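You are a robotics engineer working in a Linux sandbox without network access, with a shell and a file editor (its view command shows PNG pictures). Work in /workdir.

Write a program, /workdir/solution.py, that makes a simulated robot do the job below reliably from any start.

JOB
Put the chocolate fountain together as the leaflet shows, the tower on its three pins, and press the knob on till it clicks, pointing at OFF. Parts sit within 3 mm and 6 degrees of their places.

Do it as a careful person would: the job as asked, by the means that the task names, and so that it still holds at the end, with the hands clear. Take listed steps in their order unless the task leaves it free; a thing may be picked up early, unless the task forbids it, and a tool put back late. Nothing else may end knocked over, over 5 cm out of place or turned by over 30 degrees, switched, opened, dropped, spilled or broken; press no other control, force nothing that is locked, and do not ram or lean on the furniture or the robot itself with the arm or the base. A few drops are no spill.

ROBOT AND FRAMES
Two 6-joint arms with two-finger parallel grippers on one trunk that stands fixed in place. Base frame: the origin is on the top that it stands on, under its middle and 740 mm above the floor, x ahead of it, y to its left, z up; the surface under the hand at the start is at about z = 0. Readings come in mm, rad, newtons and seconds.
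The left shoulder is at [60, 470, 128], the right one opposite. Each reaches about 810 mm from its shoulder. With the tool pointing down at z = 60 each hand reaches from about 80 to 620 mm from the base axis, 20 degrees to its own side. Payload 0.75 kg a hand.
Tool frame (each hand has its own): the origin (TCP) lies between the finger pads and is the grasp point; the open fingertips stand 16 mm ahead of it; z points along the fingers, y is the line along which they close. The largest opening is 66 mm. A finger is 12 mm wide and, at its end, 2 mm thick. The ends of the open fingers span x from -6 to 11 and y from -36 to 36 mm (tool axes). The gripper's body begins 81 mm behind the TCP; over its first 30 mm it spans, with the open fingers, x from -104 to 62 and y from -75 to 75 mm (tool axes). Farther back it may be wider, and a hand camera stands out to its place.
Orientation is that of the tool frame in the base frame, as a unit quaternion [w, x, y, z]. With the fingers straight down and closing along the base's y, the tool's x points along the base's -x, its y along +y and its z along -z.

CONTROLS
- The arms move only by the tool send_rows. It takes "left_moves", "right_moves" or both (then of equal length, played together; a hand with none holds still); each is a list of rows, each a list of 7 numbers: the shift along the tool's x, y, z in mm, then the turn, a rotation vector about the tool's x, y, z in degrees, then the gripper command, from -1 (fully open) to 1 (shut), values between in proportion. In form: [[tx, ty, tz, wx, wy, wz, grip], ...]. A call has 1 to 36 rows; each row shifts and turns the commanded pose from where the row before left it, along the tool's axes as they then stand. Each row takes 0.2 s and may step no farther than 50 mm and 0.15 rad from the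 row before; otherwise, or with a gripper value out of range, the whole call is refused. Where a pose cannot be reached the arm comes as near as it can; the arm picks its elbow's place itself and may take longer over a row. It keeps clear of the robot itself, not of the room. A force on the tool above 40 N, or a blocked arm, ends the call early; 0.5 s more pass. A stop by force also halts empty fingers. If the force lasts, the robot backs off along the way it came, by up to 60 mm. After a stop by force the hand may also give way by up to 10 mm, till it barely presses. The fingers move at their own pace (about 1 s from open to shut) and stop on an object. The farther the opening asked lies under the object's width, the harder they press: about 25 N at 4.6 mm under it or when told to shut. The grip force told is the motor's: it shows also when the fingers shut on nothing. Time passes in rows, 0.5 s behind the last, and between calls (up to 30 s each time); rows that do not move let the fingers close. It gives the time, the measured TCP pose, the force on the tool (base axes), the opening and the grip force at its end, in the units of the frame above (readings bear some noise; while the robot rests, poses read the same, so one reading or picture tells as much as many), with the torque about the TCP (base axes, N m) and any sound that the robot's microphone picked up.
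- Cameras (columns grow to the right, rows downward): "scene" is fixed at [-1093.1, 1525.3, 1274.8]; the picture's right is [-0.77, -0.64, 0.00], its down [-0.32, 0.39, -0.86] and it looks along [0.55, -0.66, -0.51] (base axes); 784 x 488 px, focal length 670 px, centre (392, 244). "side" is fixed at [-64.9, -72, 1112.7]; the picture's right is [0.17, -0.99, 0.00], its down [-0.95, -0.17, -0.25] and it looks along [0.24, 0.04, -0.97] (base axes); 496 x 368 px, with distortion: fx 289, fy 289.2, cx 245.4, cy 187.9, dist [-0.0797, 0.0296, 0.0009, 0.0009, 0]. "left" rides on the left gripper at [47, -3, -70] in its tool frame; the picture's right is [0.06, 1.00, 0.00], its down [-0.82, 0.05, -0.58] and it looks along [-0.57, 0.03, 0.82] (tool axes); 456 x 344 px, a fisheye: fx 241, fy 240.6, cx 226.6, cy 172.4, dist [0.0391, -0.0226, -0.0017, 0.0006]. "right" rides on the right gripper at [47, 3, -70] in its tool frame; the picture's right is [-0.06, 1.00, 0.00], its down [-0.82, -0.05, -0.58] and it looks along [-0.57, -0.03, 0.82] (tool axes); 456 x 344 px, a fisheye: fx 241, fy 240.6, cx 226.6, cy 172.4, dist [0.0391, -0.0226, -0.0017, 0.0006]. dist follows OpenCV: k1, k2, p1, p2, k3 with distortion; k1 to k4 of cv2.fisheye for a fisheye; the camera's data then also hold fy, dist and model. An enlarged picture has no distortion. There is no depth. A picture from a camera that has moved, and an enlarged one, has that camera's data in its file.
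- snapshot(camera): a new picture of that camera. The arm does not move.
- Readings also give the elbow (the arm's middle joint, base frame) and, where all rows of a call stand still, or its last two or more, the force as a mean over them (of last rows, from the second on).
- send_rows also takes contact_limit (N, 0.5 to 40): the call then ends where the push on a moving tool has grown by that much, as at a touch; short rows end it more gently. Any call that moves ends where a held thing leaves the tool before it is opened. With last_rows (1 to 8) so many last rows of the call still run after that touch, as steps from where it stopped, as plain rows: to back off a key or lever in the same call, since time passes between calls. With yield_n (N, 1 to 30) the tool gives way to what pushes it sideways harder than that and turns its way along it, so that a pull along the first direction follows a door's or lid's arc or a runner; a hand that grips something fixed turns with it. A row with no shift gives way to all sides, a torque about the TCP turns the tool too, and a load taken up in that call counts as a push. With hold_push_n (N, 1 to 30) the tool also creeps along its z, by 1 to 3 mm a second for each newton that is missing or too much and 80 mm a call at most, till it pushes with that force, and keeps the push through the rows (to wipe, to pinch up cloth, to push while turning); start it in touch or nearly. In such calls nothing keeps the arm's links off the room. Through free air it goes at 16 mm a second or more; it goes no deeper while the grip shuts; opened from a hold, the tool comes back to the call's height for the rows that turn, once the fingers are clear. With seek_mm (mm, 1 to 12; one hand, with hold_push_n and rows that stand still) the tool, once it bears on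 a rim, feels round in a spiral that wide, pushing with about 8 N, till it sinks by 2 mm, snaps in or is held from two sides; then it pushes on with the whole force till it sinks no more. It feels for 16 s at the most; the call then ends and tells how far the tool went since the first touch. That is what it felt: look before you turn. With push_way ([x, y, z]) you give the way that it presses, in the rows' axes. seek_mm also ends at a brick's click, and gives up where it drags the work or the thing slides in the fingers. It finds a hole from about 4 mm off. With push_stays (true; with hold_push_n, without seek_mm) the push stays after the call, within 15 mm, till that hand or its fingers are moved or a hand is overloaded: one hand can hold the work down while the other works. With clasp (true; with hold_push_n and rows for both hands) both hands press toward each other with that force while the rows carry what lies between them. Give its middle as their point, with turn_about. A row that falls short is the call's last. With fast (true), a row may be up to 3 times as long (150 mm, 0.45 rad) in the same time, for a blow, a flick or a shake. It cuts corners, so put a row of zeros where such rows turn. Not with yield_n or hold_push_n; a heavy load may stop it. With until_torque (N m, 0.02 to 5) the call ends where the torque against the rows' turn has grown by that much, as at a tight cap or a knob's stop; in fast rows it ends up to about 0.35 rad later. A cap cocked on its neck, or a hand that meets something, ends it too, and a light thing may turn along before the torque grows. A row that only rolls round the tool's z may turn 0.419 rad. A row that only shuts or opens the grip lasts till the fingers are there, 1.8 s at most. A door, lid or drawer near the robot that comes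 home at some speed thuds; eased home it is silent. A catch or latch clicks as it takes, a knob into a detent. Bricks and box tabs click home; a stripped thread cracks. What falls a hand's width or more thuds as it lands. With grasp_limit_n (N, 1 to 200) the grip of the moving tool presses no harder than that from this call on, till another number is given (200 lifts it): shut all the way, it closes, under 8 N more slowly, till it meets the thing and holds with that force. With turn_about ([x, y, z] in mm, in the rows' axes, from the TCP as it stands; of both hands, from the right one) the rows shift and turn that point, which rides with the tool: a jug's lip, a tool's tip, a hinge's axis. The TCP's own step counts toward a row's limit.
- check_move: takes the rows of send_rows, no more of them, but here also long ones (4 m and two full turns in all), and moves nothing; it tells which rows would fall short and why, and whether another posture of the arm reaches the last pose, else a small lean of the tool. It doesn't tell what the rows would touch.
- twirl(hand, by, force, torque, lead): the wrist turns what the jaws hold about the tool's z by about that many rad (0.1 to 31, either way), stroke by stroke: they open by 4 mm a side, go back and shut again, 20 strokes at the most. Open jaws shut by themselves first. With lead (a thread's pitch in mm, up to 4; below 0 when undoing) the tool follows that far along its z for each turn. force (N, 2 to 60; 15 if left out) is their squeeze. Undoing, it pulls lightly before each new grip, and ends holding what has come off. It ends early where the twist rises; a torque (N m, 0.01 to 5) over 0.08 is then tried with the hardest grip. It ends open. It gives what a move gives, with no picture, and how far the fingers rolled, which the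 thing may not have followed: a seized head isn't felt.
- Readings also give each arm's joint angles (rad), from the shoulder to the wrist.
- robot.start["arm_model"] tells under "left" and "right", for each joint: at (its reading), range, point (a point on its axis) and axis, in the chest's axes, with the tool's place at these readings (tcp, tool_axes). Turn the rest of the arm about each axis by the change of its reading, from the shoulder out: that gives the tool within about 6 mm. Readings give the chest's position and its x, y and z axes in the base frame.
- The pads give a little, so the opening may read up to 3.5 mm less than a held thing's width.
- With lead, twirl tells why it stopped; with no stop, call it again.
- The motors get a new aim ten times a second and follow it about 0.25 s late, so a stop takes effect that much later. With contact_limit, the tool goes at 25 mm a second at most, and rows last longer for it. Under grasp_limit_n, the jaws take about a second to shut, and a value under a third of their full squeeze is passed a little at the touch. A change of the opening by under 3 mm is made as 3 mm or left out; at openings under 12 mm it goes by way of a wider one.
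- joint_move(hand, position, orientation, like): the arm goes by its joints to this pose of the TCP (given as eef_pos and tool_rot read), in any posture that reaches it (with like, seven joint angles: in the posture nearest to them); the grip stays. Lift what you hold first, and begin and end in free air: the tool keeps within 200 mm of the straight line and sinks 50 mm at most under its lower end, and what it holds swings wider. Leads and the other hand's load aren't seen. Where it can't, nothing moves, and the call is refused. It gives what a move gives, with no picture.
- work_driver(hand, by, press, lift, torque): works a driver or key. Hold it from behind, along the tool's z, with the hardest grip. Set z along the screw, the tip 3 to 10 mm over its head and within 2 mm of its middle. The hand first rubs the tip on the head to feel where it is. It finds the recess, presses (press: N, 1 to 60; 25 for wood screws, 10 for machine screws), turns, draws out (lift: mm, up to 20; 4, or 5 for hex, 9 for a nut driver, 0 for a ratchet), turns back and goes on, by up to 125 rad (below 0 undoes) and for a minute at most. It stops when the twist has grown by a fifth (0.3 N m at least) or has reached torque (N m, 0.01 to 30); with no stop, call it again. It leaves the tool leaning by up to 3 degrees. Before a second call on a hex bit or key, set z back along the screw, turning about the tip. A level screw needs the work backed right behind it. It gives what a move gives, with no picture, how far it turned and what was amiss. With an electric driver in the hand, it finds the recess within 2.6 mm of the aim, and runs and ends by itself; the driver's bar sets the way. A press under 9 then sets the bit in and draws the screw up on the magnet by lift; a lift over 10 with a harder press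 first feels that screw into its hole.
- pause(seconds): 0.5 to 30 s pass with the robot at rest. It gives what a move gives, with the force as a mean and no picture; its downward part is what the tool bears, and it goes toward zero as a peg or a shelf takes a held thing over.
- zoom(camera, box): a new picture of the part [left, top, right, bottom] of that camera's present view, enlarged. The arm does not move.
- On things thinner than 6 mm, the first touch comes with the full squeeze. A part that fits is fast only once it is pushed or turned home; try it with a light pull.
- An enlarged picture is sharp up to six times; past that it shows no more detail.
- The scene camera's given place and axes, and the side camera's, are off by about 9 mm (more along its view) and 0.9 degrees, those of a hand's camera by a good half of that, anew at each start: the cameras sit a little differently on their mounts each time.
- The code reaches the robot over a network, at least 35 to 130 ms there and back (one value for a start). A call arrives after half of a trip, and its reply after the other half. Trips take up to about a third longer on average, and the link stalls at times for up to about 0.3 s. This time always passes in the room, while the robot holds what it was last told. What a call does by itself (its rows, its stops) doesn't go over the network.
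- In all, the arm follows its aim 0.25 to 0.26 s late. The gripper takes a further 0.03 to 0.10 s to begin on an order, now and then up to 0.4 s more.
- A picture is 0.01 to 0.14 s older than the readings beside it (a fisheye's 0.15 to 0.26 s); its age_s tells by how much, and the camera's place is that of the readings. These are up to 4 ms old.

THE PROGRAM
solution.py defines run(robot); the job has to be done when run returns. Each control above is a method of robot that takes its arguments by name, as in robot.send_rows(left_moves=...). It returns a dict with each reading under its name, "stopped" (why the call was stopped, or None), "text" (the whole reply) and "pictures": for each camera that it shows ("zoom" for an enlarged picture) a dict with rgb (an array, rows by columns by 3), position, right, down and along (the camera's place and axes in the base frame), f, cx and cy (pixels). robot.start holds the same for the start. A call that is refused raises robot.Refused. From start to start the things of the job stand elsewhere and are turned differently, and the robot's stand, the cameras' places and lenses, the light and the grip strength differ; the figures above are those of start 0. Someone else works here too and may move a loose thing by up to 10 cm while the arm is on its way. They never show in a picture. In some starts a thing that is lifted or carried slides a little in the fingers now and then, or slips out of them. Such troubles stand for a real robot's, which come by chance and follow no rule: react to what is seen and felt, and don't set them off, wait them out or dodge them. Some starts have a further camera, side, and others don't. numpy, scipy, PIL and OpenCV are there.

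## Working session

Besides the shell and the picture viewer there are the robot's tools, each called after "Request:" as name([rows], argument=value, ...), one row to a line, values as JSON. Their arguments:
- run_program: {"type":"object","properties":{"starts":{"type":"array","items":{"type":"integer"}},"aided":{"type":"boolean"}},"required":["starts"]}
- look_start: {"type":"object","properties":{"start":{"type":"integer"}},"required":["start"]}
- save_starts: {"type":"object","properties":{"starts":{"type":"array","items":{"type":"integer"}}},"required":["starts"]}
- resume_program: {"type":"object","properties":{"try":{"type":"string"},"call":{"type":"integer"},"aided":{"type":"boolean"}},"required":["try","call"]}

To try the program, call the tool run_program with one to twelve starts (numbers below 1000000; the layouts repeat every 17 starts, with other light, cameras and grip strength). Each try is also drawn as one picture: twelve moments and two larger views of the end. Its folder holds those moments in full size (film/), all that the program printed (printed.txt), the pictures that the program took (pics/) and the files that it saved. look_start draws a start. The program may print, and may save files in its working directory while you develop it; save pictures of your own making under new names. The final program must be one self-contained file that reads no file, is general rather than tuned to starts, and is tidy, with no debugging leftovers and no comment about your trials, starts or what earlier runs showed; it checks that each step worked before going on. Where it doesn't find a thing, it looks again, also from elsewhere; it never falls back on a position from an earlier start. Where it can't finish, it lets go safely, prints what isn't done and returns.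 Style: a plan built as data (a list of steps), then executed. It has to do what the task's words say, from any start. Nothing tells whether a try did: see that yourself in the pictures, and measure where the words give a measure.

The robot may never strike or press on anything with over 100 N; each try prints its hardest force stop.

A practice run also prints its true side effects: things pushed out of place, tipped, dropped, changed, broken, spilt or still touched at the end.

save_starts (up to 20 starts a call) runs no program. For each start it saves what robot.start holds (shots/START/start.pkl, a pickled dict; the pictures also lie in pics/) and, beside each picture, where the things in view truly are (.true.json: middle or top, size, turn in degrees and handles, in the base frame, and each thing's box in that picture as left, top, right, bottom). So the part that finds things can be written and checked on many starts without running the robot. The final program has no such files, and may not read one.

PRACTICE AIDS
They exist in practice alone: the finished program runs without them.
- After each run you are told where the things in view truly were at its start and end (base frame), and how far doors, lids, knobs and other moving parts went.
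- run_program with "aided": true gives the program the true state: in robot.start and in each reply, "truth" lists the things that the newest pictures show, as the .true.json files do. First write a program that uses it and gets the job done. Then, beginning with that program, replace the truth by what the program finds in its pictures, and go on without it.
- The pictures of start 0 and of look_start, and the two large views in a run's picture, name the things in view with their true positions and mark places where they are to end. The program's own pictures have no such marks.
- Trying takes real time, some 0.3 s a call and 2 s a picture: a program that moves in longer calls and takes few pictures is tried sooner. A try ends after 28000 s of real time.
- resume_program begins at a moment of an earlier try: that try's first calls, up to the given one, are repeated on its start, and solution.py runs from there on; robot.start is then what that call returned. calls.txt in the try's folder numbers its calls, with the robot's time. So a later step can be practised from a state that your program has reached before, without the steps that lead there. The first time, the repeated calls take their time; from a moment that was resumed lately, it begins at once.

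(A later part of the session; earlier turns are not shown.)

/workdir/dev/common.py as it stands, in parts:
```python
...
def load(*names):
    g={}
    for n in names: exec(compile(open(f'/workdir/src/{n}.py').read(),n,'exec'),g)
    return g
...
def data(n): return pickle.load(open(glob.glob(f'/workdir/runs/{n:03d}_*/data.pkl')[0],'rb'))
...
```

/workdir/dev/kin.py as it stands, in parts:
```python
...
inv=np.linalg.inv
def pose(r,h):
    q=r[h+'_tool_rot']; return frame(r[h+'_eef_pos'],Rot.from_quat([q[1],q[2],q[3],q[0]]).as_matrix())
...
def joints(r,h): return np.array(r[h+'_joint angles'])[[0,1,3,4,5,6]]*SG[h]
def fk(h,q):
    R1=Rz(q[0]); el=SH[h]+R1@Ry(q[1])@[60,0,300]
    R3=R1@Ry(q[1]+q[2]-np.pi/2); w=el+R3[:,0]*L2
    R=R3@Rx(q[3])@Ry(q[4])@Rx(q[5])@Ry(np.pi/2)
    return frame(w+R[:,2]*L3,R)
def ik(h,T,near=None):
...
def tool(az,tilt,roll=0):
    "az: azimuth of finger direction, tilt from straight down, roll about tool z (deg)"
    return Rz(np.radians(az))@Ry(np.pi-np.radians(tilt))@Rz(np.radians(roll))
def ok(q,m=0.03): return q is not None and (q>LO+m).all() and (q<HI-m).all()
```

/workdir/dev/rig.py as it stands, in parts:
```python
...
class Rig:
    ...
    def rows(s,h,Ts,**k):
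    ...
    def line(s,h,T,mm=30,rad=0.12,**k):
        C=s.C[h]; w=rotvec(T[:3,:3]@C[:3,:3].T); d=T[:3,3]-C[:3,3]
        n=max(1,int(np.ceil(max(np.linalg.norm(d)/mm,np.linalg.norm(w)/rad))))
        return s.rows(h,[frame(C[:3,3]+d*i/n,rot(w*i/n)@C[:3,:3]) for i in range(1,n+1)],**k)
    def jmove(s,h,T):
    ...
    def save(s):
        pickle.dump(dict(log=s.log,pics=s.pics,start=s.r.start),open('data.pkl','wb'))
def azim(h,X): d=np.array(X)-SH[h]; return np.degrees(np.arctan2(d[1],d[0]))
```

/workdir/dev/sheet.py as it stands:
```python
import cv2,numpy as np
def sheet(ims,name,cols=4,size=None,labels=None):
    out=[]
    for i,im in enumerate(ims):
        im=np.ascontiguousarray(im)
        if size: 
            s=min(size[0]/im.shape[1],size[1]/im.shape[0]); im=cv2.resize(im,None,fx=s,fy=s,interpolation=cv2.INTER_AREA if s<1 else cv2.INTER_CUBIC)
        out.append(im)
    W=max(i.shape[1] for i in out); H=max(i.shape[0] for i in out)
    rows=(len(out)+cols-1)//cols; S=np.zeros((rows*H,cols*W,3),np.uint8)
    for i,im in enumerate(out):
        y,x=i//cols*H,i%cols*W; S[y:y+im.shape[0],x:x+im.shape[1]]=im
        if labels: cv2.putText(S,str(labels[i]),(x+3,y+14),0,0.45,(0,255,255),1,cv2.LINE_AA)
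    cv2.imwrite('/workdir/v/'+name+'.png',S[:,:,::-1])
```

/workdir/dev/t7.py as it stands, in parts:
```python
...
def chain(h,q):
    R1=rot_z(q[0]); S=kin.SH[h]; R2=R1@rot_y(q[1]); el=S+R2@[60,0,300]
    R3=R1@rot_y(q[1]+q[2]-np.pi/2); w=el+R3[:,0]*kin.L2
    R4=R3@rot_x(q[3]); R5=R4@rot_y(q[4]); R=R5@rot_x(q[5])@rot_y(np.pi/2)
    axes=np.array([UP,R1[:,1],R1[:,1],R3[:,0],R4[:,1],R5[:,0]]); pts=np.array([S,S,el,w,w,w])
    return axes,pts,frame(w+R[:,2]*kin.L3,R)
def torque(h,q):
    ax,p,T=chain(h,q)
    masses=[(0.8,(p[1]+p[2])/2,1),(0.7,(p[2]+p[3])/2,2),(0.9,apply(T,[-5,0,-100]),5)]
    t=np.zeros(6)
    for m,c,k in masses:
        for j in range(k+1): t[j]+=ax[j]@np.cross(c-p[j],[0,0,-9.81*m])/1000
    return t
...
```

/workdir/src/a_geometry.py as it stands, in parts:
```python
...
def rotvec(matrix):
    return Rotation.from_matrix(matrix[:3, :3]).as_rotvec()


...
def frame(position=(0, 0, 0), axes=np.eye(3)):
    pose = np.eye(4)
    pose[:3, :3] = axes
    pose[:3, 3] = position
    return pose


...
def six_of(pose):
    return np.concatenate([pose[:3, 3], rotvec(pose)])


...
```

View /workdir/v/a.png

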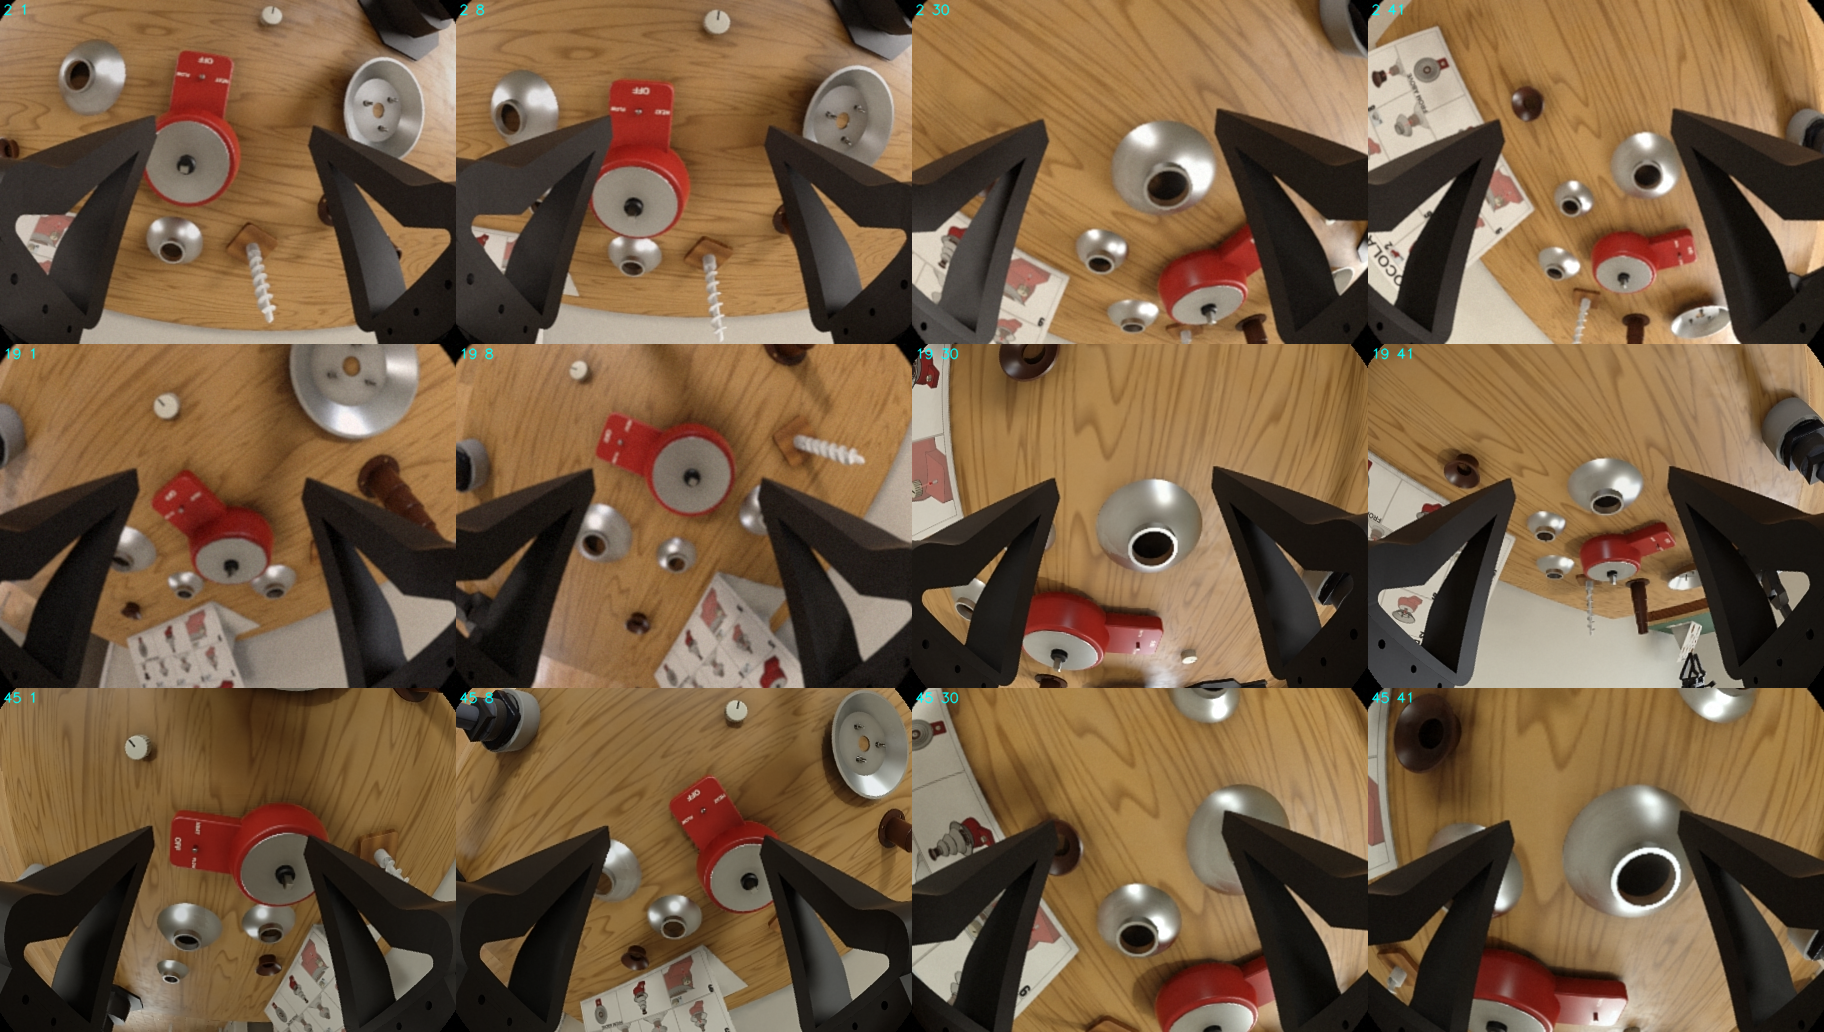

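```bash
cd /workdir/dev && python - <<'EOF'
from common import *
D=pickle.load(open(f'/workdir/runs/007_start2/data.pkl','rb'))
p=D['pics'][3]
print({k:v for k,v in p.items() if k not in('rgb','cmd')})
print(D['start']['text'][:200] if 'text' in D['start'] else list(D['start']))
print(D['start']['arm_model']['left'])
print(open('/workdir/shots/2/pics/000_side.true.json').read()[:3000] if glob.glob('/workdir/shots/2/pics/000_side.true.json') else glob.glob('/workdir/shots/2/pics/*'))
EOF
cat > t9.py <<'EOF'
from common import *
G=load('a_geometry'); globals().update(G)
import kin
src=open('t7.py').read().split("def model")[0].split("A=pickle")[1].split('\n',1)[1]; exec(src)
for s in (2,19,45):
  D=pickle.load(open(f'/workdir/runs/007_start{s}/data.pkl','rb'))
  for hand in ('left','right'):
    X=[];bad=False
    for i,(h,C0,Ts,r) in enumerate(D['log']):
        if h!=hand: continue
        e=six_of(inv(Ts[-1])@kin.pose(r,h))
        if norm(e[:3])>22: break
        q=kin.joints(r,h); qc=kin.ik(h,Ts[-1],q); qm=kin.ik(h,kin.pose(r,h),q); qp=kin.ik(h,([C0]+list(Ts))[-2],q)
        X.append(np.r_[qm-qc,qc-qp,torque(h,q)])
    X=np.array(X)
    if len(X)<20: continue
    print(s,hand,len(X))
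    for j in range(6):
        m=np.abs(X[:,6+j])>0.012; d=np.sign(X[m,6+j]); t=X[m,12+j]; y=np.degrees(X[m,j])
        A=np.c_[np.ones(len(d)),t,-d,-d*np.abs(t)]
        c=np.linalg.solve(A.T@A+np.diag([0,.05,0,.05]),A.T@y)
        print('  j',j,'n',m.sum(),'bias %.2f + %.2f*t  band %.2f + %.2f*|t|'%tuple(c),'rms %.2f'%np.std(y-A@c),'t range',t.min().round(2),t.max().round(2))
EOF
python t9.py
```

```text
{'position': array([289.4, 318.1, 297.1]), 'right': array([0.77, 0.64, 0.01]), 'down': array([ 0.6 , -0.71,  0.36]), 'along': array([ 0.24, -0.27, -0.93]), 'f': 241.0, 'cx': 226.6, 'cy': 172.4, 'fy': 240.6, 'dist': array([ 0.04, -0.02, -0.  ,  0.  ]), 'model': 'fisheye', 'age_s': 0.207, 'cam': 'left', 'tag': 'wide', 'read': {'stopped': None, 'time_s': 12.1, 'left_eef_pos': [308.3, 296.3, 217.6], 'left_tool_rot': [-0.109, 0.446, 0.887, 0.051], 'left_ft_force': [6.7, -7.0, 2.5], 'left_mean force': [7.93, -6.52, 3.37], 'left_wrist_torque': [0.11, 0.2, 0.01], 'left_finger_gap': 65.9, 'left_gripper_force': 0.1, 'left_joint angles': [0.651, -0.033, 0.0, 1.665, -0.063, 1.744, -0.284], 'left_elbow': [98.8, 440.1, 430.1], 'right_eef_pos': [301.5, -470.2, 256.9], 'right_tool_rot': [-0.003, -0.002, 1.0, 0.0], 'right_ft_force': [6.1, -0.2, 2.4], 'right_mean force': [5.65, 0.32, 2.06], 'right_wrist_torque': [-0.03, 0.03, -0.01], 'right_finger_gap': 65.9, 'right_gripper_force': 0.1, 'right_joint angles': [0.0, -0.38, 0.0, 1.857, 0.0, 1.672, -0.003], 'right_elbow': [3.9, -470.0, 429.0], "left joints allow a turn about the tool's z of": [2.618, -3.316], 'chest position': [-0.0, 0.1, 128.1], 'chest axes': [[1.0, 0.0, 0.0], [0.0, 1.0, 0.0], [0.0, 0.0, 1.0]]}}
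time_s: 0.0
left_eef_pos: [296.6, 343.3, 358.7]
left_tool_rot: [-0.004, 0.0, 1.0, 0.003]
left_ft_force: [0.7, -0.5, 0.6]
left_wrist_torque: [-0.01, 0.0, 0.02]
left_finger_gap: 65.9
left_gripper_force:
{'at': [0.49236, -0.20543, 0.0, 1.34809, -0.00105, 2.00748, 0.49044], 'range': [[-3.05433, 3.05433], [-1.81514, 1.22173], [0.0, 0.0], [0.03491, 3.10669], [-3.05433, 3.05433], [-1.8326, 2.19911], [-3.05433, 3.05433]], 'point': [[60.0, 470.0, -48.0], [60.0, 470.0, 0.0], [60.0, 470.0, 0.0], [57.4, 471.4, 305.9], [217.8, 385.4, 388.9], [297.9, 342.3, 430.4], [297.2, 342.9, 325.7]], 'axis': [[0.0, 0.0, -1.0], [0.4728, 0.8812, 0.0], [0.0, 0.0, 0.0], [0.4728, 0.8812, 0.0], [-0.8017, 0.4301, -0.4151], [0.4724, 0.8814, 0.0009], [0.0072, -0.0048, 1.0]], 'slides': [False, False, False, False, False, False, False], 'tcp': [296.6, 343.3, 230.7], 'tool_axes': [[-1.0, 0.0007, 0.0064], [0.0008, 1.0, 0.0048], [-0.0064, 0.0048, -1.0]]}
{"time_s": 0.0, "things": [{"name": "fountain basin", "centre": [280.0, 441.0, 17.0], "size": [172.0, 172.0, 34.0], "yaw": 172.0, "tilt": 0, "foot_top_z": [0.0, 34.0], "box": [87, 192, 141, 244]}, {"name": "fountain auger", "centre": [553.0, 274.0, 92.0], "size": [22.0, 22.0, 160.0], "yaw": -115.0, "tilt": 0, "foot_top_z": [12.0, 172.0], "box": [159, 119, 171, 146]}, {"name": "fountain tower", "centre": [459.0, 413.0, 83.0], "size": [80.0, 80.0, 166.0], "yaw": 47.0, "tilt": 0, "foot_top_z": [0.0, 166.0], "box": [116, 146, 140, 181]}, {"name": "large fountain tier", "centre": [313.0, -31.0, 19.0], "size": [124.0, 124.0, 38.0], "yaw": -77.0, "tilt": 0, "foot_top_z": [0.0, 38.0], "box": [240, 189, 278, 224]}, {"name": "middle fountain tier", "centre": [569.0, 140.0, 17.0], "size": [100.0, 100.0, 34.0], "yaw": 106.0, "tilt": 0, "foot_top_z": [0.0, 34.0], "box": [193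, 127, 221, 152]}, {"name": "small fountain tier", "centre": [460.0, -11.0, 15.0], "size": [78.0, 78.0, 30.0], "yaw": 57.0, "tilt": 0, "foot_top_z": [0.0, 30.0], "box": [240, 155, 263, 176]}, {"name": "fountain crown", "centre": [452.0, -204.0, 14.0], "size": [58.0, 58.0, 28.0], "yaw": 49.0, "tilt": 0, "foot_top_z": [0.0, 28.0], "box": [300, 155, 317, 171]}, {"name": "fountain knob", "centre": [186.0, 228.0, 9.0], "size": [29.0, 29.0, 17.0], "yaw": -91.0, "tilt": 0, "foot_top_z": [0.0, 17.0], "box": [175, 241, 185, 251]}, {"name": "leaflet", "centre": [658.0, -216.0, 133.0], "size": [420.0, 193.0, 265.0], "yaw": -86.0, "tilt": 0, "foot_top_z": [0.0, 265.0], "box": [245, 49, 379, 143]}, {"name": "fountain base", "centre": [373.0, 150.0, 45.0], "size": [144.0, 218.0, 90.0], "yaw": -90.0, "tilt": 0, "foot_top_z": [0.0, 90.0], "box": [183, 157, 225, 222]}, {"name": "auger stand", "centre": [553.0, 274.0, 13.0], "size": [70.0, 70.0, 25.0], "yaw": -115.0, "tilt": 0, "foot_top_z": [0.0, 25.0], "box": [156, 134, 181, 155]}]}
2 left 125
  j 0 n 28 bias -0.18 + 0.00*t  band 0.20 + 0.00*|t| rms 0.17 t range 0.0 0.0
  j 1 n 33 bias -0.43 + 0.16*t  band 0.82 + 0.04*|t| rms 0.17 t range 2.48 7.0
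  j 2 n 33 bias 0.58 + -0.09*t  band -0.62 + 0.34*|t| rms 0.22 t range 3.29 3.76
  j 3 n 28 bias 0.29 + 1.03*t  band 0.21 + 0.42*|t| rms 0.17 t range -0.14 0.16
  j 4 n 24 bias -0.18 + -0.50*t  band 0.38 + -0.27*|t| rms 0.16 t range -0.16 0.08
  j 5 n 34 bias -0.08 + 0.00*t  band 0.37 + 0.00*|t| rms 0.17 t range -0.0 0.0
2 right 59
  j 0 n 11 bias 0.25 + 0.00*t  band 0.21 + 0.00*|t| rms 0.09 t range 0.0 0.0
  j 1 n 16 bias -0.71 + 0.21*t  band 1.20 + 0.01*|t| rms 0.13 t range 2.67 8.67
  j 2 n 16 bias -3.06 + 0.90*t  band -1.97 + 0.72*|t| rms 0.18 t range 3.34 3.93
  j 3 n 8 bias -0.70 + 0.01*t  band 0.29 + 0.32*|t| rms 0.11 t range -0.01 0.2
  j 4 n 14 bias 0.15 + 0.18*t  band 0.30 + 0.69*|t| rms 0.23 t range -0.21 0.31
  j 5 n 13 bias 0.17 + -0.00*t  band 0.25 + 0.00*|t| rms 0.17 t range -0.0 0.0
19 right 126
  j 0 n 29 bias 0.47 + 0.00*t  band 0.18 + 0.00*|t| rms 0.19 t range 0.0 0.0
  j 1 n 34 bias -0.19 + 0.17*t  band 0.55 + 0.10*|t| rms 0.20 t range 2.61 8.73
  j 2 n 33 bias 0.88 + -0.21*t  band 1.25 + -0.18*|t| rms 0.24 t range 3.37 3.99
  j 3 n 19 bias -0.87 + 0.31*t  band 0.24 + 0.65*|t| rms 0.13 t range -0.18 0.09
  j 4 n 30 bias 0.16 + 0.11*t  band 0.43 + -0.35*|t| rms 0.20 t range -0.19 0.32
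  j 5 n 31 bias 0.32 + -0.00*t  band 0.39 + 0.01*|t| rms 0.30 t range -0.0 0.0
45 left 125
  j 0 n 31 bias -0.07 + 0.00*t  band 0.17 + 0.00*|t| rms 0.20 t range 0.0 0.0
  j 1 n 33 bias -0.64 + 0.22*t  band 0.58 + 0.07*|t| rms 0.15 t range 2.61 7.64
  j 2 n 32 bias -1.40 + 0.42*t  band -1.08 + 0.46*|t| rms 0.23 t range 3.37 3.83
  j 3 n 20 bias 0.07 + -0.02*t  band 0.32 + -0.06*|t| rms 0.16 t range -0.1 0.15
  j 4 n 25 bias 0.09 + 0.53*t  band 0.24 + 0.11*|t| rms 0.19 t range -0.16 0.17
  j 5 n 35 bias -0.10 + -0.01*t  band 0.33 + 0.00*|t| rms 0.21 t range -0.0 0.0
```

```bash
cd /workdir && cat > solution.py <<'EOF'
import sys; sys.path.insert(0,'/workdir/dev')
from rig import *
def run(robot):
    R=Rig(robot); h='left'
    T=frame([330,260,300],tool(-40,30)); R.jmove(h,T)
    r=robot.check_move(left_moves=[[0,0,10,0,0,0,-1]]); print(r)
    r=robot.check_move(left_moves=[[0,0,10,0,0,0,-1],[0,0,900,0,0,0,-1]]); print(r)
    q=ik(h,T,joints(R.last,h))
    def m(): return np.degrees(ik(h,pose(R.last,h),q)-q)
    print('still'); 
    for i in range(4): R.rows(h,[T]); print(m(),R.last['time_s'])
    for j in range(6):
        print('joint',j)
        seq=np.r_[np.arange(0,1,.125),np.arange(1,-1,-.125),np.arange(-1,0.01,.125)]*[0.8,2.0,1.2,1.0,1.0,1.0][j]
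        out=[]
        for a in seq:
            d=np.zeros(6); d[j]=np.radians(a); R.rows(h,[fk(h,q+d)]); out.append(m())
        out=np.array(out); print(seq); print(out[:,j]); print('others range',np.ptp(out,axis=0))
    print(R.last['text'])
    # fall short
    r=R.line(h,frame([60,120,330],tool(-90,10)),mm=30); print(r['text'])
    r=R.line(h,frame([20,20,330],tool(-90,10)),mm=30); print(r['text'])
    r=R.rows(h,[R.C[h]]); print(r['text'])
    R.save()
EOF
```

```text
(no output)
```

Request:
run_program(starts=[2])

```text
start 2: the program ran to its end; ended at 160 s after 208 calls; force stops 0; side effects: none; picture: runs/008_start2/film.png
truly, at the start (base frame, mm): fountain basin middle [280.0, 441.0, 17.0], turned 172.0 degrees; fountain auger middle [553.0, 274.0, 92.0], turned -115.0 degrees; fountain tower middle [459.0, 413.0, 83.0], turned 47.0 degrees; large fountain tier middle [313.0, -31.0, 19.0], turned -77.0 degrees; middle fountain tier middle [569.0, 140.0, 17.0], turned 106.0 degrees; small fountain tier middle [460.0, -11.0, 15.0], turned 57.0 degrees; fountain crown middle [452.0, -204.0, 14.0], turned 49.0 degrees; fountain knob middle [186.0, 228.0, 9.0], turned -91.0 degrees; leaflet middle [658.0, -216.0, 133.0], turned -86.0 degrees; fountain base middle [373.0, 150.0, 45.0], turned -90.0 degrees; auger stand middle [553.0, 274.0, 13.0], turned -115.0 degrees
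truly, at the end (base frame, mm): fountain basin middle [280.0, 441.0, 17.0], turned 172.0 degrees; fountain auger middle [553.0, 274.0, 92.0], turned -115.0 degrees; fountain tower middle [459.0, 413.0, 83.0], turned 47.0 degrees; large fountain tier middle [313.0, -31.0, 19.0], turned -77.0 degrees; middle fountain tier middle [569.0, 140.0, 17.0], turned 106.0 degrees; small fountain tier middle [460.0, -11.0, 15.0], turned 57.0 degrees; fountain crown middle [452.0, -204.0, 14.0], turned 49.0 degrees; fountain knob middle [186.0, 228.0, 9.0], turned -91.0 degrees; leaflet middle [658.0, -216.0, 133.0], turned -86.0 degrees; fountain base middle [373.0, 150.0, 45.0], turned -90.0 degrees

left_joint angles: [1.337, -0.288, 0.0, 1.595, -0.052, 1.56, 0.017]
left_elbow: [53.0, 497.0, 432.9]
left hand out of reach, approached as far as the arm can: row 8 (row 8: the arm would meet the robot's body; short by 10.0 mm and 0.035 rad)
right_eef_pos: [396.1, -470.4, 205.0]
right_tool_rot: [-0.004, 0.001, 1.0, -0.004]
right_ft_force: [-0.4, 0.1, -0.5]
right_wrist_torque: [0.0, 0.01, 0.01]
right_finger_gap: 65.9
right_gripper_force: 0.0
right_joint angles: [0.003, -0.07, 0.0, 1.73, -0.007, 1.489, 0.005]
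right_elbow: [98.9, -470.1, 431.0]
left joints allow a turn about the tool's z of: [2.967, -2.967]
chest position: [-0.0, 0.1, 128.1]
chest axes: [[1.0, 0.0, 0.0], [0.0, 1.0, 0.0], [0.0, 0.0, 1.0]]
time_s: 159.0
left_eef_pos: [143.2, 165.1, 319.1]
left_tool_rot: [0.123, 0.604, 0.785, -0.066]
left_ft_force: [-1.1, 8.0, -8.4]
left_wrist_torque: [-0.11, -0.02, -0.04]
left_finger_gap: 65.9
left_gripper_force: 0.1
left_joint angles: [1.337, -0.286, 0.0, 1.593, -0.052, 1.56, 0.019]
left_elbow: [54.0, 497.0, 433.0]
left hand out of reach, approached as far as the arm can: row 1 (row 1: the arm would meet the robot's body; short by 25.0 mm and 0.0 rad)
right_eef_pos: [396.1, -470.4, 205.0]
right_tool_rot: [-0.004, 0.001, 1.0, -0.004]
right_ft_force: [-0.2, -0.4, -0.9]
right_wrist_torque: [-0.02, -0.02, -0.02]
right_finger_gap: 65.9
right_gripper_force: 0.1
right_joint angles: [0.003, -0.07, 0.0, 1.73, -0.007, 1.489, 0.005]
right_elbow: [98.9, -470.1, 431.0]
left joints allow a turn about the tool's z of: [2.967, -2.967]
chest position: [-0.0, 0.1, 128.1]
chest axes: [[1.0, 0.0, 0.0], [0.0, 1.0, 0.0], [0.0, 0.0, 1.0]]
time_s: 159.7
left_eef_pos: [143.1, 164.9, 319.3]
left_tool_rot: [0.123, 0.604, 0.785, -0.066]
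left_ft_force: [-1.0, 6.9, -8.3]
left_mean force: [-0.84, 7.36, -8.22]
left_wrist_torque: [-0.09, -0.04, -0.01]
left_finger_gap: 65.9
left_gripper_force: 0.1
left_joint angles: [1.337, -0.286, 0.0, 1.593, -0.052, 1.56, 0.019]
left_elbow: [54.0, 497.0, 433.0]
right_eef_pos: [396.1, -470.4, 205.0]
right_tool_rot: [-0.004, 0.001, 1.0, -0.004]
right_ft_force: [0.6, 0.3, 0.5]
right_mean force: [0.22, 0.04, 0.09]
right_wrist_torque: [-0.02, 0.02, 0.0]
right_finger_gap: 65.9
right_gripper_force: 0.0
right_joint angles: [0.003, -0.07, 0.0, 1.73, -0.007, 1.489, 0.005]
right_elbow: [98.9, -470.1, 431.0]
left joints allow a turn about the tool's z of: [2.967, -2.967]
chest position: [-0.0, 0.1, 128.1]
chest axes: [[1.0, 0.0, 0.0], [0.0, 1.0, 0.0], [0.0, 0.0, 1.0]]
```

```bash
cd /workdir && head -60 runs/008_start2/printed.txt | cut -c1-420; grep -n "reach" runs/008_start2/printed.txt | cut -c1-600
```

```text
{'stopped': None, 'text': 'every row is in reach', 'every row is in reach': '', 'pictures': {}}
{'stopped': None, 'text': 'left hand would fall short: row 2 (row 2: joint 2 at its end (1 is at the shoulder); short by 337.0 mm and 0.0 rad; no clear posture reaches the last pose from here)', 'left hand would fall short': 'row 2 (row 2: joint 2 at its end (1 is at the shoulder); short by 337.0 mm and 0.0 rad; no clear posture reaches the last pose from here)', 'pictures': {}}
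still
[-0.11  0.94 -0.19  0.5   0.14 -0.3 ] 2.9
[-0.12  0.92 -0.16  0.51  0.13 -0.31] 3.6
[-0.14  0.9  -0.12  0.52  0.11 -0.33] 4.4
[-0.14  0.9  -0.08  0.52  0.07 -0.33] 5.1
joint 0
[ 0.   0.1  0.2  0.3  0.4  0.5  0.6  0.7  0.8  0.7  0.6  0.5  0.4  0.3  0.2  0.1  0.  -0.1 -0.2 -0.3 -0.4 -0.5 -0.6 -0.7 -0.8 -0.7 -0.6 -0.5 -0.4 -0.3 -0.2 -0.1  0. ]
[-0.14 -0.08 -0.08  0.05  0.22  0.36  0.63  0.7   0.87  0.89  0.84  0.82  0.7   0.55  0.4   0.31  0.37  0.08 -0.05 -0.11 -0.1  -0.28 -0.54 -0.56 -0.66 -0.69 -0.69 -0.62 -0.66 -0.61 -0.57 -0.33 -0.12]
others range [1.58 0.44 0.22 0.8  0.2  0.75]
joint 1
[ 0.    0.25  0.5   0.75  1.    1.25  1.5   1.75  2.    1.75  1.5   1.25  1.    0.75  0.5   0.25  0.   -0.25 -0.5  -0.75 -1.   -1.25 -1.5  -1.75 -2.   -1.75 -1.5  -1.25 -1.   -0.75 -0.5  -0.25  0.  ]
[ 0.46  0.47  0.47  0.46  0.43  0.82  0.93  1.25  1.41  1.43  1.47  1.4   1.43  1.42  1.42  1.34  0.95  0.8   0.63  0.07  0.06 -0.48 -0.56 -0.64 -1.08 -1.08 -1.09 -1.1  -1.1  -1.09 -1.09 -0.83 -0.68]
others range [0.35 2.57 0.2  0.43 0.37 0.45]
joint 2
[ 0.    0.15  0.3   0.45  0.6   0.75  0.9   1.05  1.2   1.05  0.9   0.75  0.6   0.45  0.3   0.15  0.   -0.15 -0.3  -0.45 -0.6  -0.75 -0.9  -1.05 -1.2  -1.05 -0.9  -0.75 -0.6  -0.45 -0.3  -0.15  0.  ]
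[ 0.25  0.15  0.18  0.22  0.34  0.56  0.6   0.73  1.05  0.97  0.98  0.93  0.89  0.77  0.86  0.79  0.49  0.39  0.26 -0.08 -0.16 -0.22 -0.28 -0.44 -0.7  -0.72 -0.79 -0.74 -0.72 -0.66 -0.44 -0.26 -0.11]
others range [0.33 0.5  1.83 0.63 0.53 0.4 ]
joint 3
[ 0.    0.12  0.25  0.38  0.5   0.62  0.75  0.88  1.    0.88  0.75  0.62  0.5   0.38  0.25  0.12  0.   -0.12 -0.25 -0.38 -0.5  -0.62 -0.75 -0.88 -1.   -0.88 -0.75 -0.62 -0.5  -0.38 -0.25 -0.12  0.  ]
[-0.1   0.09  0.39  0.53  0.54  0.54  0.8   0.98  1.02  1.02  1.    1.    0.46  0.46  0.53  0.55  0.18  0.17  0.17 -0.17 -0.16 -0.15 -0.19 -0.53 -0.37 -0.37 -0.37 -0.53 -0.71 -0.71 -0.05 -0.05 -0.06]
others range [0.33 0.22 0.21 1.73 0.34 0.62]
joint 4
[ 0.    0.12  0.25  0.38  0.5   0.62  0.75  0.88  1.    0.88  0.75  0.62  0.5   0.38  0.25  0.12  0.   -0.12 -0.25 -0.38 -0.5  -0.62 -0.75 -0.88 -1.   -0.88 -0.75 -0.62 -0.5  -0.38 -0.25 -0.12  0.  ]
[ 0.04  0.03  0.04  0.15  0.13  0.1   0.3   0.29  0.85  0.87  0.89  0.89  0.88  0.92  0.32  0.31  0.31  0.33 -0.08 -0.22 -0.22 -0.22 -0.78 -0.82 -0.82 -0.84 -0.86 -0.86 -0.69 -0.69 -0.69 -0.51 -0.52]
others range [0.11 0.17 0.22 0.19 1.78 0.18]
joint 5
[ 0.    0.12  0.25  0.38  0.5   0.62  0.75  0.88  1.    0.88  0.75  0.62  0.5   0.38  0.25  0.12  0.   -0.12 -0.25 -0.38 -0.5  -0.62 -0.75 -0.88 -1.   -0.88 -0.75 -0.62 -0.5  -0.38 -0.25 -0.12  0.  ]
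[-0.14 -0.13  0.07  0.07  0.06  0.06  0.04  0.41  0.68  0.68  0.7   0.7   0.44  0.44  0.44  0.44  0.45  0.23  0.26 -0.47 -0.47 -0.51 -0.51 -0.68 -0.68 -0.68 -0.64 -0.64 -0.64 -0.64 -0.64 -0.25 -0.25]
others range [0.23 0.11 0.21 0.49 0.61 1.38]
time_s: 155.8
left_eef_pos: [329.5, 259.7, 299.5]
left_tool_rot: [0.243, 0.33, 0.908, -0.088]
left_ft_force: [-0.2, -1.1, -1.6]
left_wrist_torque: [0.03, -0.02, 0.0]
left_finger_gap: 65.9
left_gripper_force: 0.1
left_joint angles: [0.648, -0.375, 0.0, 1.801, 0.028, 1.194, -0.054]
left_elbow: [15.9, 503.0, 428.8]
right_eef_pos: [396.1, -470.4, 205.0]
right_tool_rot: [-0.004, 0.001, 1.0, -0.004]
right_ft_force: [0.1, 0.4, 0.1]
right_wrist_torque: [0.0, 0.03, -0.02]
right_finger_gap: 65.9
right_gripper_force: 0.0
right_joint angles: [0.003, -0.07, 0.0, 1.73, -0.007, 1.489, 0.005]
right_elbow: [98.9, -470.1, 431.0]
left joints allow a turn about the tool's z of: [2.967, -2.967]
chest position: [-0.0, 0.1, 128.1]
chest axes: [[1.0, 0.0, 0.0], [0.0, 1.0, 0.0], [0.0, 0.0, 1.0]]
time_s: 158.2
left_eef_pos: [143.3, 165.3, 319.1]
left_tool_rot: [0.123, 0.604, 0.785, -0.066]
left_ft_force: [-1.0, 6.9, -8.3]
left_wrist_torque: [-0.25, -0.03, -0.04]
left_finger_gap: 65.9
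left_gripper_force: 0.1
left_joint angles: [1.337, -0.288, 0.0, 1.595, -0.052, 1.56, 0.017]
left_elbow: [53.0, 497.0, 432.9]
1:{'stopped': None, 'text': 'every row is in reach', 'every row is in reach': '', 'pictures': {}}
2:{'stopped': None, 'text': 'left hand would fall short: row 2 (row 2: joint 2 at its end (1 is at the shoulder); short by 337.0 mm and 0.0 rad; no clear posture reaches the last pose from here)', 'left hand would fall short': 'row 2 (row 2: joint 2 at its end (1 is at the shoulder); short by 337.0 mm and 0.0 rad; no clear posture reaches the last pose from here)', 'pictures': {}}
61:left hand out of reach, approached as far as the arm can: row 8 (row 8: the arm would meet the robot's body; short by 10.0 mm and 0.035 rad)
82:left hand out of reach, approached as far as the arm can: row 1 (row 1: the arm would meet the robot's body; short by 25.0 mm and 0.0 rad)
```

```bash
cd /workdir/dev && cat > t10.py <<'EOF'
from common import *
G=load('a_geometry'); globals().update(G)
import kin
src=open('t7.py').read().split("def model")[0].split("A=pickle")[1].split('\n',1)[1]; exec(src)
D=data(8); h='left'
L=D['log'][1:203]
q0=kin.ik(h,L[0][2][-1])
X=[]
for (_,C0,Ts,r) in L:
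    M=kin.pose(r,h); qm=kin.ik(h,M,q0); qc=kin.ik(h,Ts[-1],q0); ax,p,T=chain(h,qm)
    F=np.array(r.get('left_mean force',r['left_ft_force'])); N=np.array(r['left_wrist_torque'])
    tau=np.array([a@(np.cross((T[:3,3]-pp)/1000,F)+N) for a,pp in zip(ax,p)])
    X.append(np.r_[np.degrees(qc-q0),np.degrees(qm-q0),tau,M[:3,3]-Ts[-1][:3,3]])
X=np.array(X)
W,H=1800,160; im=np.full((H*7,W,3),255,np.uint8)
def plot(k,y,c,s):
    pts=np.c_[np.arange(len(y))*W/len(y),k*H+H/2-y*s].astype(np.int32); cv2.polylines(im,[pts],False,c,1,cv2.LINE_AA)
for j in range(6):
    s=35 if j==1 else 60
    plot(j,X[:,j],(0,0,0),s); plot(j,X[:,6+j],(255,0,0),s); plot(j,X[:,12+j]/np.std(X[:,12+j])*0.3,(0,160,0),s)
    print(j,np.std(X[:,12+j]),np.polyfit(X[:,j]-X[:,6+j],X[:,12+j],1),np.corrcoef(X[:,j]-X[:,6+j],X[:,12+j])[0,1])
for k,c in enumerate([(255,0,0),(0,160,0),(0,0,255)]): plot(6,X[:,18+k],c,12)
sheet([im],'a',1)
EOF
python t10.py
```

```text
0 0.24921203310314904 [-0.54  0.06] -0.28276490972583873
1 0.6132164689598101 [-0.62 -0.04] -0.4448370322560496
2 1.403534269824041 [-5.35 -0.61] -0.60316977105555
3 0.11852821603322973 [-0.06 -0.01] -0.0945386337238856
4 0.7291710753854098 [-0.65 -0.12] -0.17179360361042764
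5 0.02709181688493584 [-0.04  0.  ] -0.2852280916864472
```

View /workdir/v/a.png

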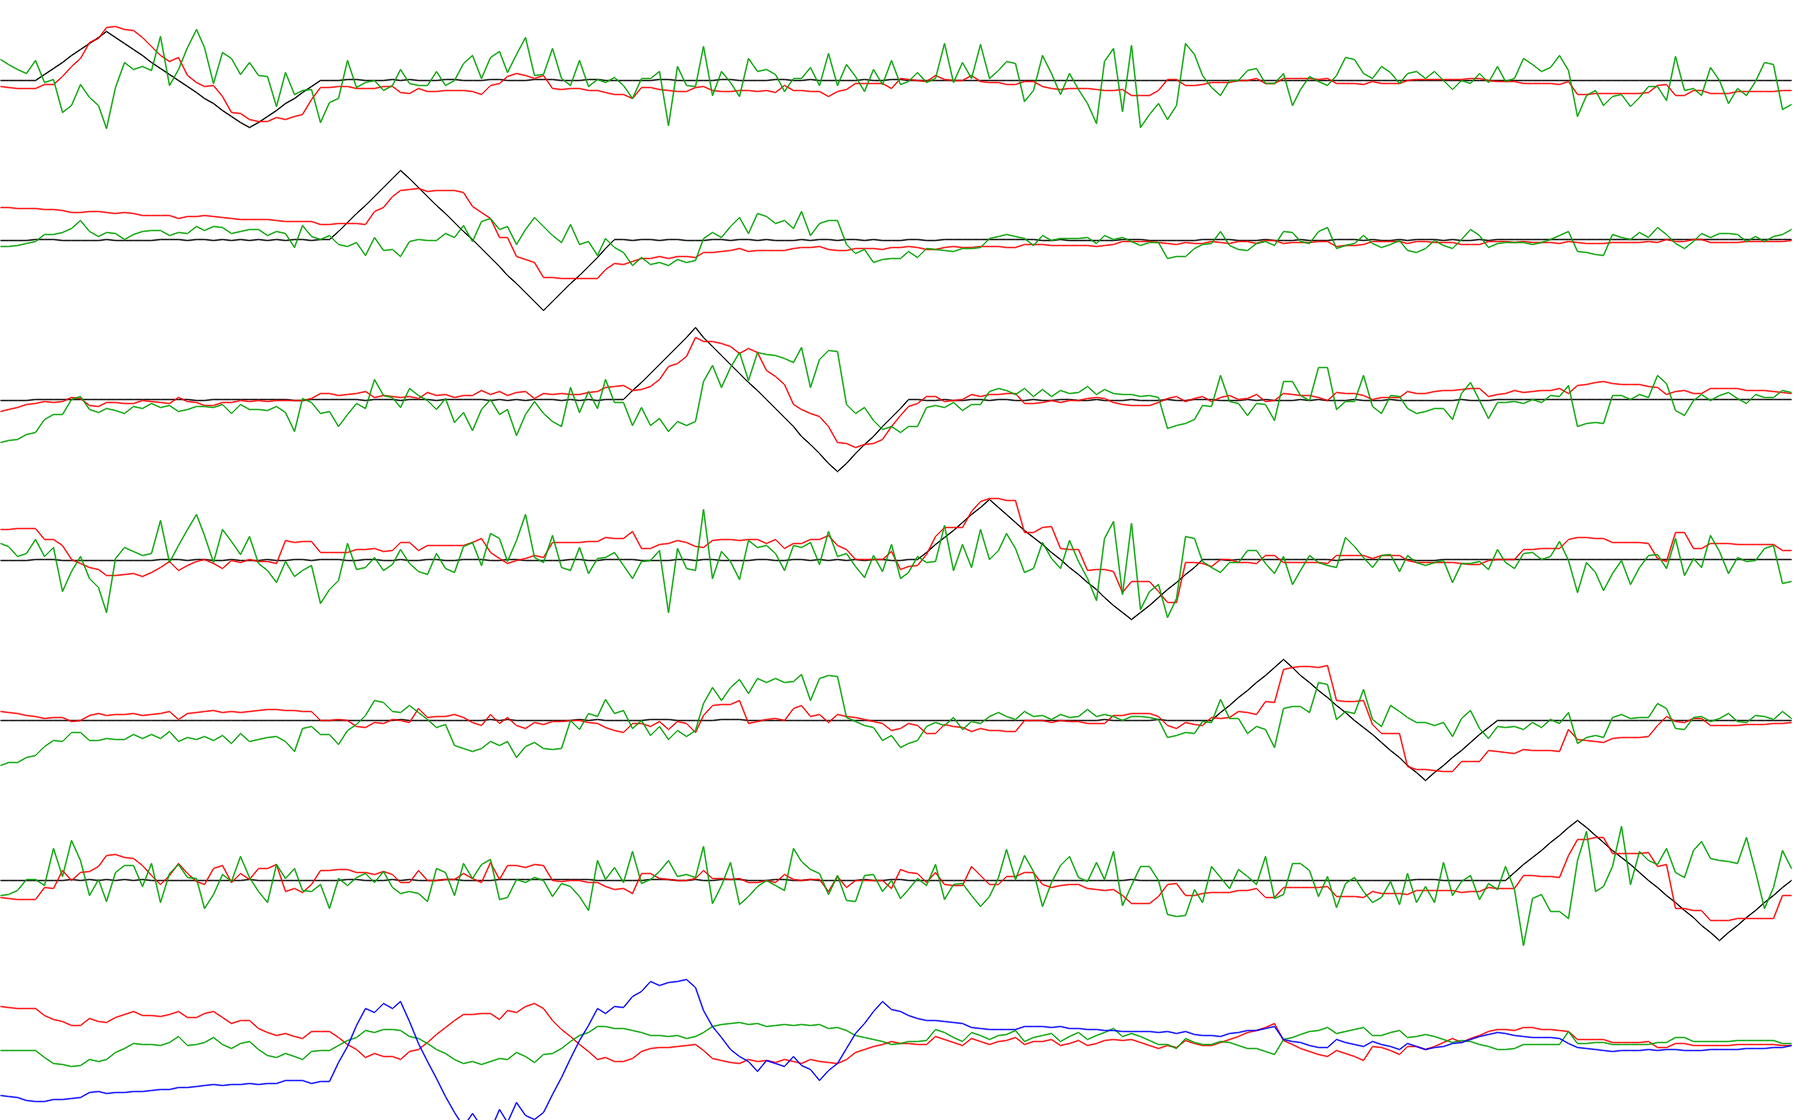

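```bash
cd /workdir/dev && python - <<'EOF'
from common import *
ims=[]
for s in (3,8,14,1):
    S=pickle.load(open(f'/workdir/shots/{s}/start.pkl','rb')); ims.append(S['pictures']['scene']['rgb'])
sheet(ims,'a',2)
EOF
```

```text
(no output)
```

View /workdir/v/a.png

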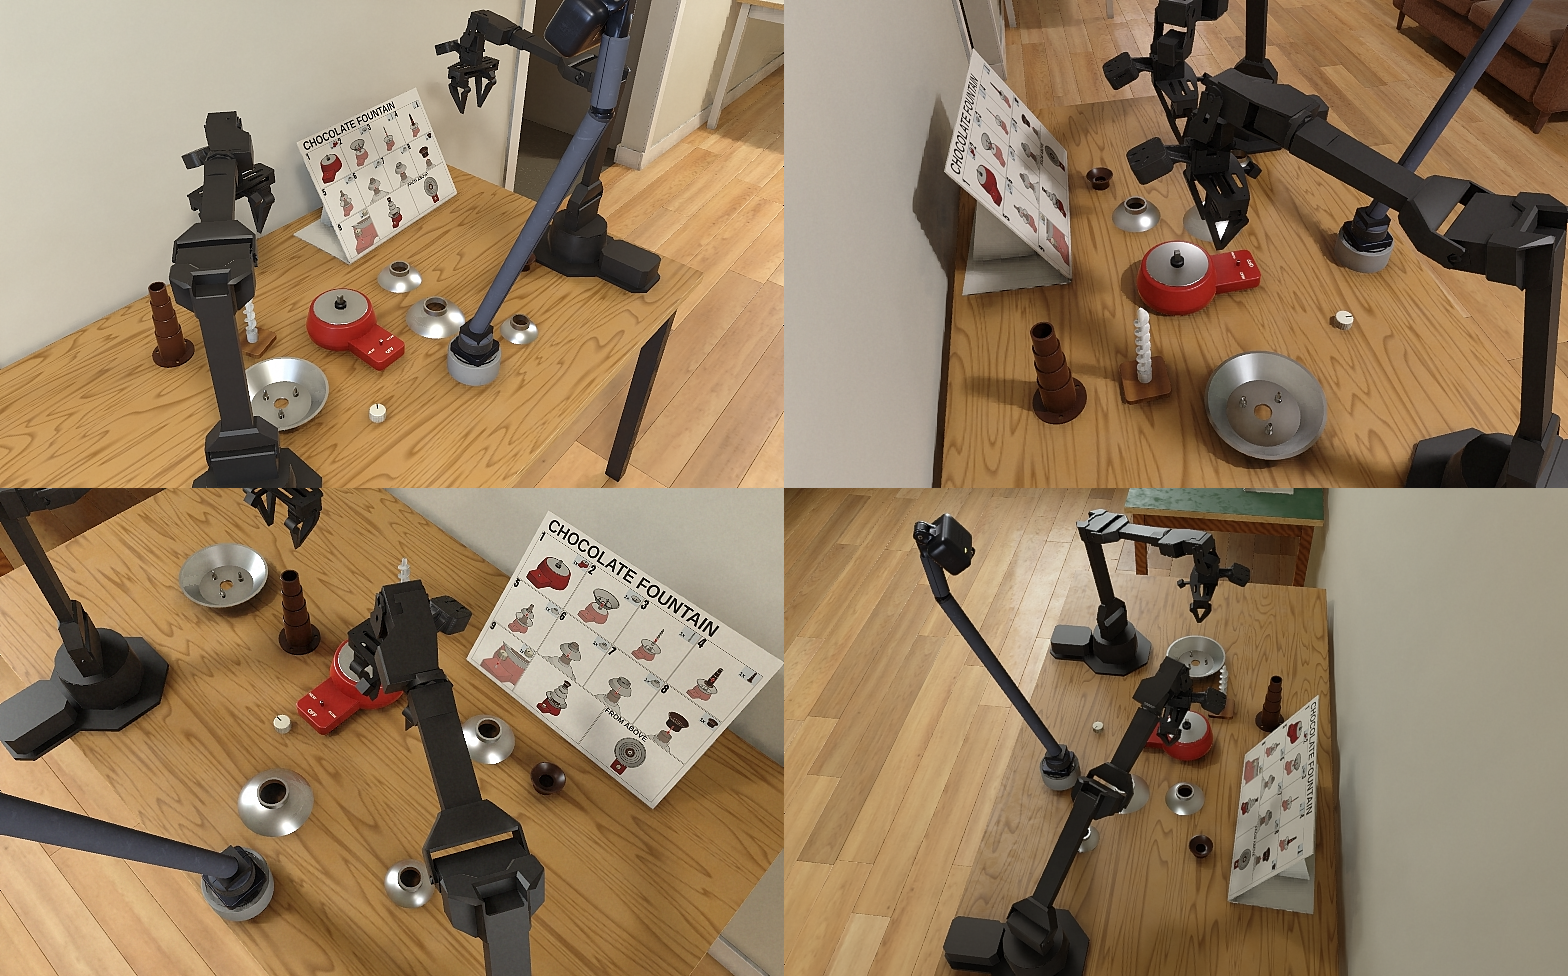

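```bash
cd /workdir && cat > solution.py <<'EOF'
import sys; sys.path.insert(0,'/workdir/dev')
from rig import *
import re
def run(robot):
    R=Rig(robot); out=[]
    R.jmove('right',frame([300,-470,300],tool(0,10)))
    R.jmove('left',frame([300,470,300],tool(0,10)))
    for h,s in (('left',1),('right',-1)):
      for z in (30,130,230,330):
        for ang in (0,35,70,100):
          for daz,tilt in ((0,0),(90,0),(-90,0),(0,35)):
            d=np.array([np.cos(np.radians(ang)),s*np.sin(np.radians(ang)),0])
            A=frame(d*260+[0,0,z],tool(azim(h,d*130)+daz,tilt)); 
            q0=ik(h,R.C[h]); q1=ik(h,A)
            if not ok(q1): continue
            Ts=[R.C[h]]+[fk(h,q0+(q1-q0)*i/6) for i in range(1,7)]+[frame(d*r+[0,0,z],A[:3,:3]) for r in np.arange(250,-10,-10)]
            rows=[]
            for a,b in zip(Ts,Ts[1:]):
                D=inv(a)@b; rows.append(list(map(float,D[:3,3]))+list(map(float,np.degrees(rotvec(D[:3,:3]))))+[-1.])
            t=robot.check_move(**{h+'_moves':rows})['text']
            m=re.search(r'\(row (\d+): ([^;]*); short by ([\d.]+)',t)
            if m: k=int(m[1]); out.append((h,Ts[k],m[2],float(m[3]),Ts[k-1])); print(h,z,ang,daz,tilt,k,Ts[k][:3,3],m[2],m[3])
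    pickle.dump(out,open('data.pkl','wb'))
EOF
```

```text
(no output)
```

Request:
run_program(starts=[3])

```text
start 3: the program ran to its end; ended at 21 s after 124 calls; force stops 0; side effects: none; picture: runs/009_start3/film.png
truly, at the start (base frame, mm): fountain basin middle [191.0, 312.0, 17.0], turned 172.0 degrees; fountain auger middle [356.0, 250.0, 92.0], turned -70.0 degrees; fountain tower middle [448.0, 374.0, 83.0], turned 73.0 degrees; large fountain tier middle [144.0, -57.0, 19.0], turned 173.0 degrees; middle fountain tier middle [289.0, -104.0, 17.0], turned -77.0 degrees; small fountain tier middle [-6.0, -144.0, 15.0], turned 162.0 degrees; fountain crown middle [116.0, -331.0, 14.0], turned 98.0 degrees; fountain knob middle [47.0, 212.0, 9.0], turned 50.0 degrees; auger stand middle [356.0, 250.0, 13.0], turned -70.0 degrees; leaflet middle [514.0, -267.0, 133.0], turned -87.0 degrees; fountain base middle [223.0, 100.0, 45.0], turned -90.0 degrees
truly, at the end (base frame, mm): fountain basin middle [191.0, 312.0, 17.0], turned 172.0 degrees; fountain auger middle [356.0, 250.0, 92.0], turned -70.0 degrees; fountain tower middle [448.0, 374.0, 83.0], turned 73.0 degrees; large fountain tier middle [144.0, -57.0, 19.0], turned 173.0 degrees; middle fountain tier middle [289.0, -104.0, 17.0], turned -77.0 degrees; small fountain tier middle [-6.0, -144.0, 15.0], turned 162.0 degrees; fountain crown middle [116.0, -331.0, 14.0], turned 98.0 degrees; fountain knob middle [47.0, 212.0, 9.0], turned 50.0 degrees; leaflet middle [514.0, -267.0, 133.0], turned -87.0 degrees; auger stand middle [356.0, 250.0, 13.0], turned -70.0 degrees
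arm would meet the robot's body 38.0
right 230 0 0 0 15 [170.   0. 230.] the arm would meet the robot's body 3.0
right 230 0 90 0 15 [170.   0. 230.] the arm would meet the robot's body 4.0
right 230 0 -90 0 15 [170.   0. 230.] the arm would meet the robot's body 3.0
right 230 0 0 35 16 [160.   0. 230.] the arm would meet the robot's body 3.0
right 230 35 0 0 15 [139.26 -97.51 230.  ] the arm would meet the robot's body 13.0
right 230 35 90 0 15 [139.26 -97.51 230.  ] the arm would meet the robot's body 12.0
right 230 35 -90 0 15 [139.26 -97.51 230.  ] the arm would meet the robot's body 13.0
right 230 35 0 35 16 [131.06 -91.77 230.  ] the arm would meet the robot's body 9.0
right 230 70 0 0 6 [  88.93 -244.32  230.  ] the arm would meet the robot's body 29.0
right 230 70 90 0 6 [  88.93 -244.32  230.  ] the arm would meet the robot's body 27.0
right 230 70 -90 0 6 [  88.93 -244.32  230.  ] the arm would meet the robot's body 29.0
right 230 70 0 35 8 [  82.08 -225.53  230.  ] the arm would meet the robot's body 12.0
right 230 100 0 0 4 [ 112.36 -234.84  253.1 ] the arm would meet the robot's body 8.0
right 230 100 90 0 4 [ 112.36 -234.84  253.1 ] the arm would meet the robot's body 7.0
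right 230 100 -90 0 4 [ 112.36 -234.84  253.1 ] the arm would meet the robot's body 8.0
right 230 100 0 35 4 [ 114.8  -236.93  252.37] the arm would meet the robot's body 36.0
right 330 0 0 35 16 [160.   0. 330.] the arm would meet the robot's body 6.0
right 330 35 0 0 14 [ 147.45 -103.24  330.  ] the arm would meet the robot's body 4.0
right 330 35 90 0 14 [ 147.45 -103.24  330.  ] the arm would meet the robot's body 4.0
right 330 35 -90 0 14 [ 147.45 -103.24  330.  ] the arm would meet the robot's body 4.0
right 330 35 0 35 16 [131.06 -91.77 330.  ] the arm would meet the robot's body 11.0
right 330 70 0 0 6 [  88.93 -244.32  330.  ] the arm would meet the robot's body 29.0
right 330 70 90 0 6 [  88.93 -244.32  330.  ] the arm would meet the robot's body 28.0
right 330 70 -90 0 6 [  88.93 -244.32  330.  ] the arm would meet the robot's body 29.0
right 330 70 0 35 7 [  85.51 -234.92  330.  ] the arm would meet the robot's body 5.0
right 330 100 0 0 4 [ 111.96 -236.63  320.01] the arm would meet the robot's body 9.0
right 330 100 90 0 4 [ 111.96 -236.63  320.01] the arm would meet the robot's body 7.0
right 330 100 -90 0 4 [ 111.96 -236.63  320.01] the arm would meet the robot's body 9.0
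right 330 100 0 35 4 [ 112.46 -236.63  317.73] the arm would meet the robot's body 38.0
```

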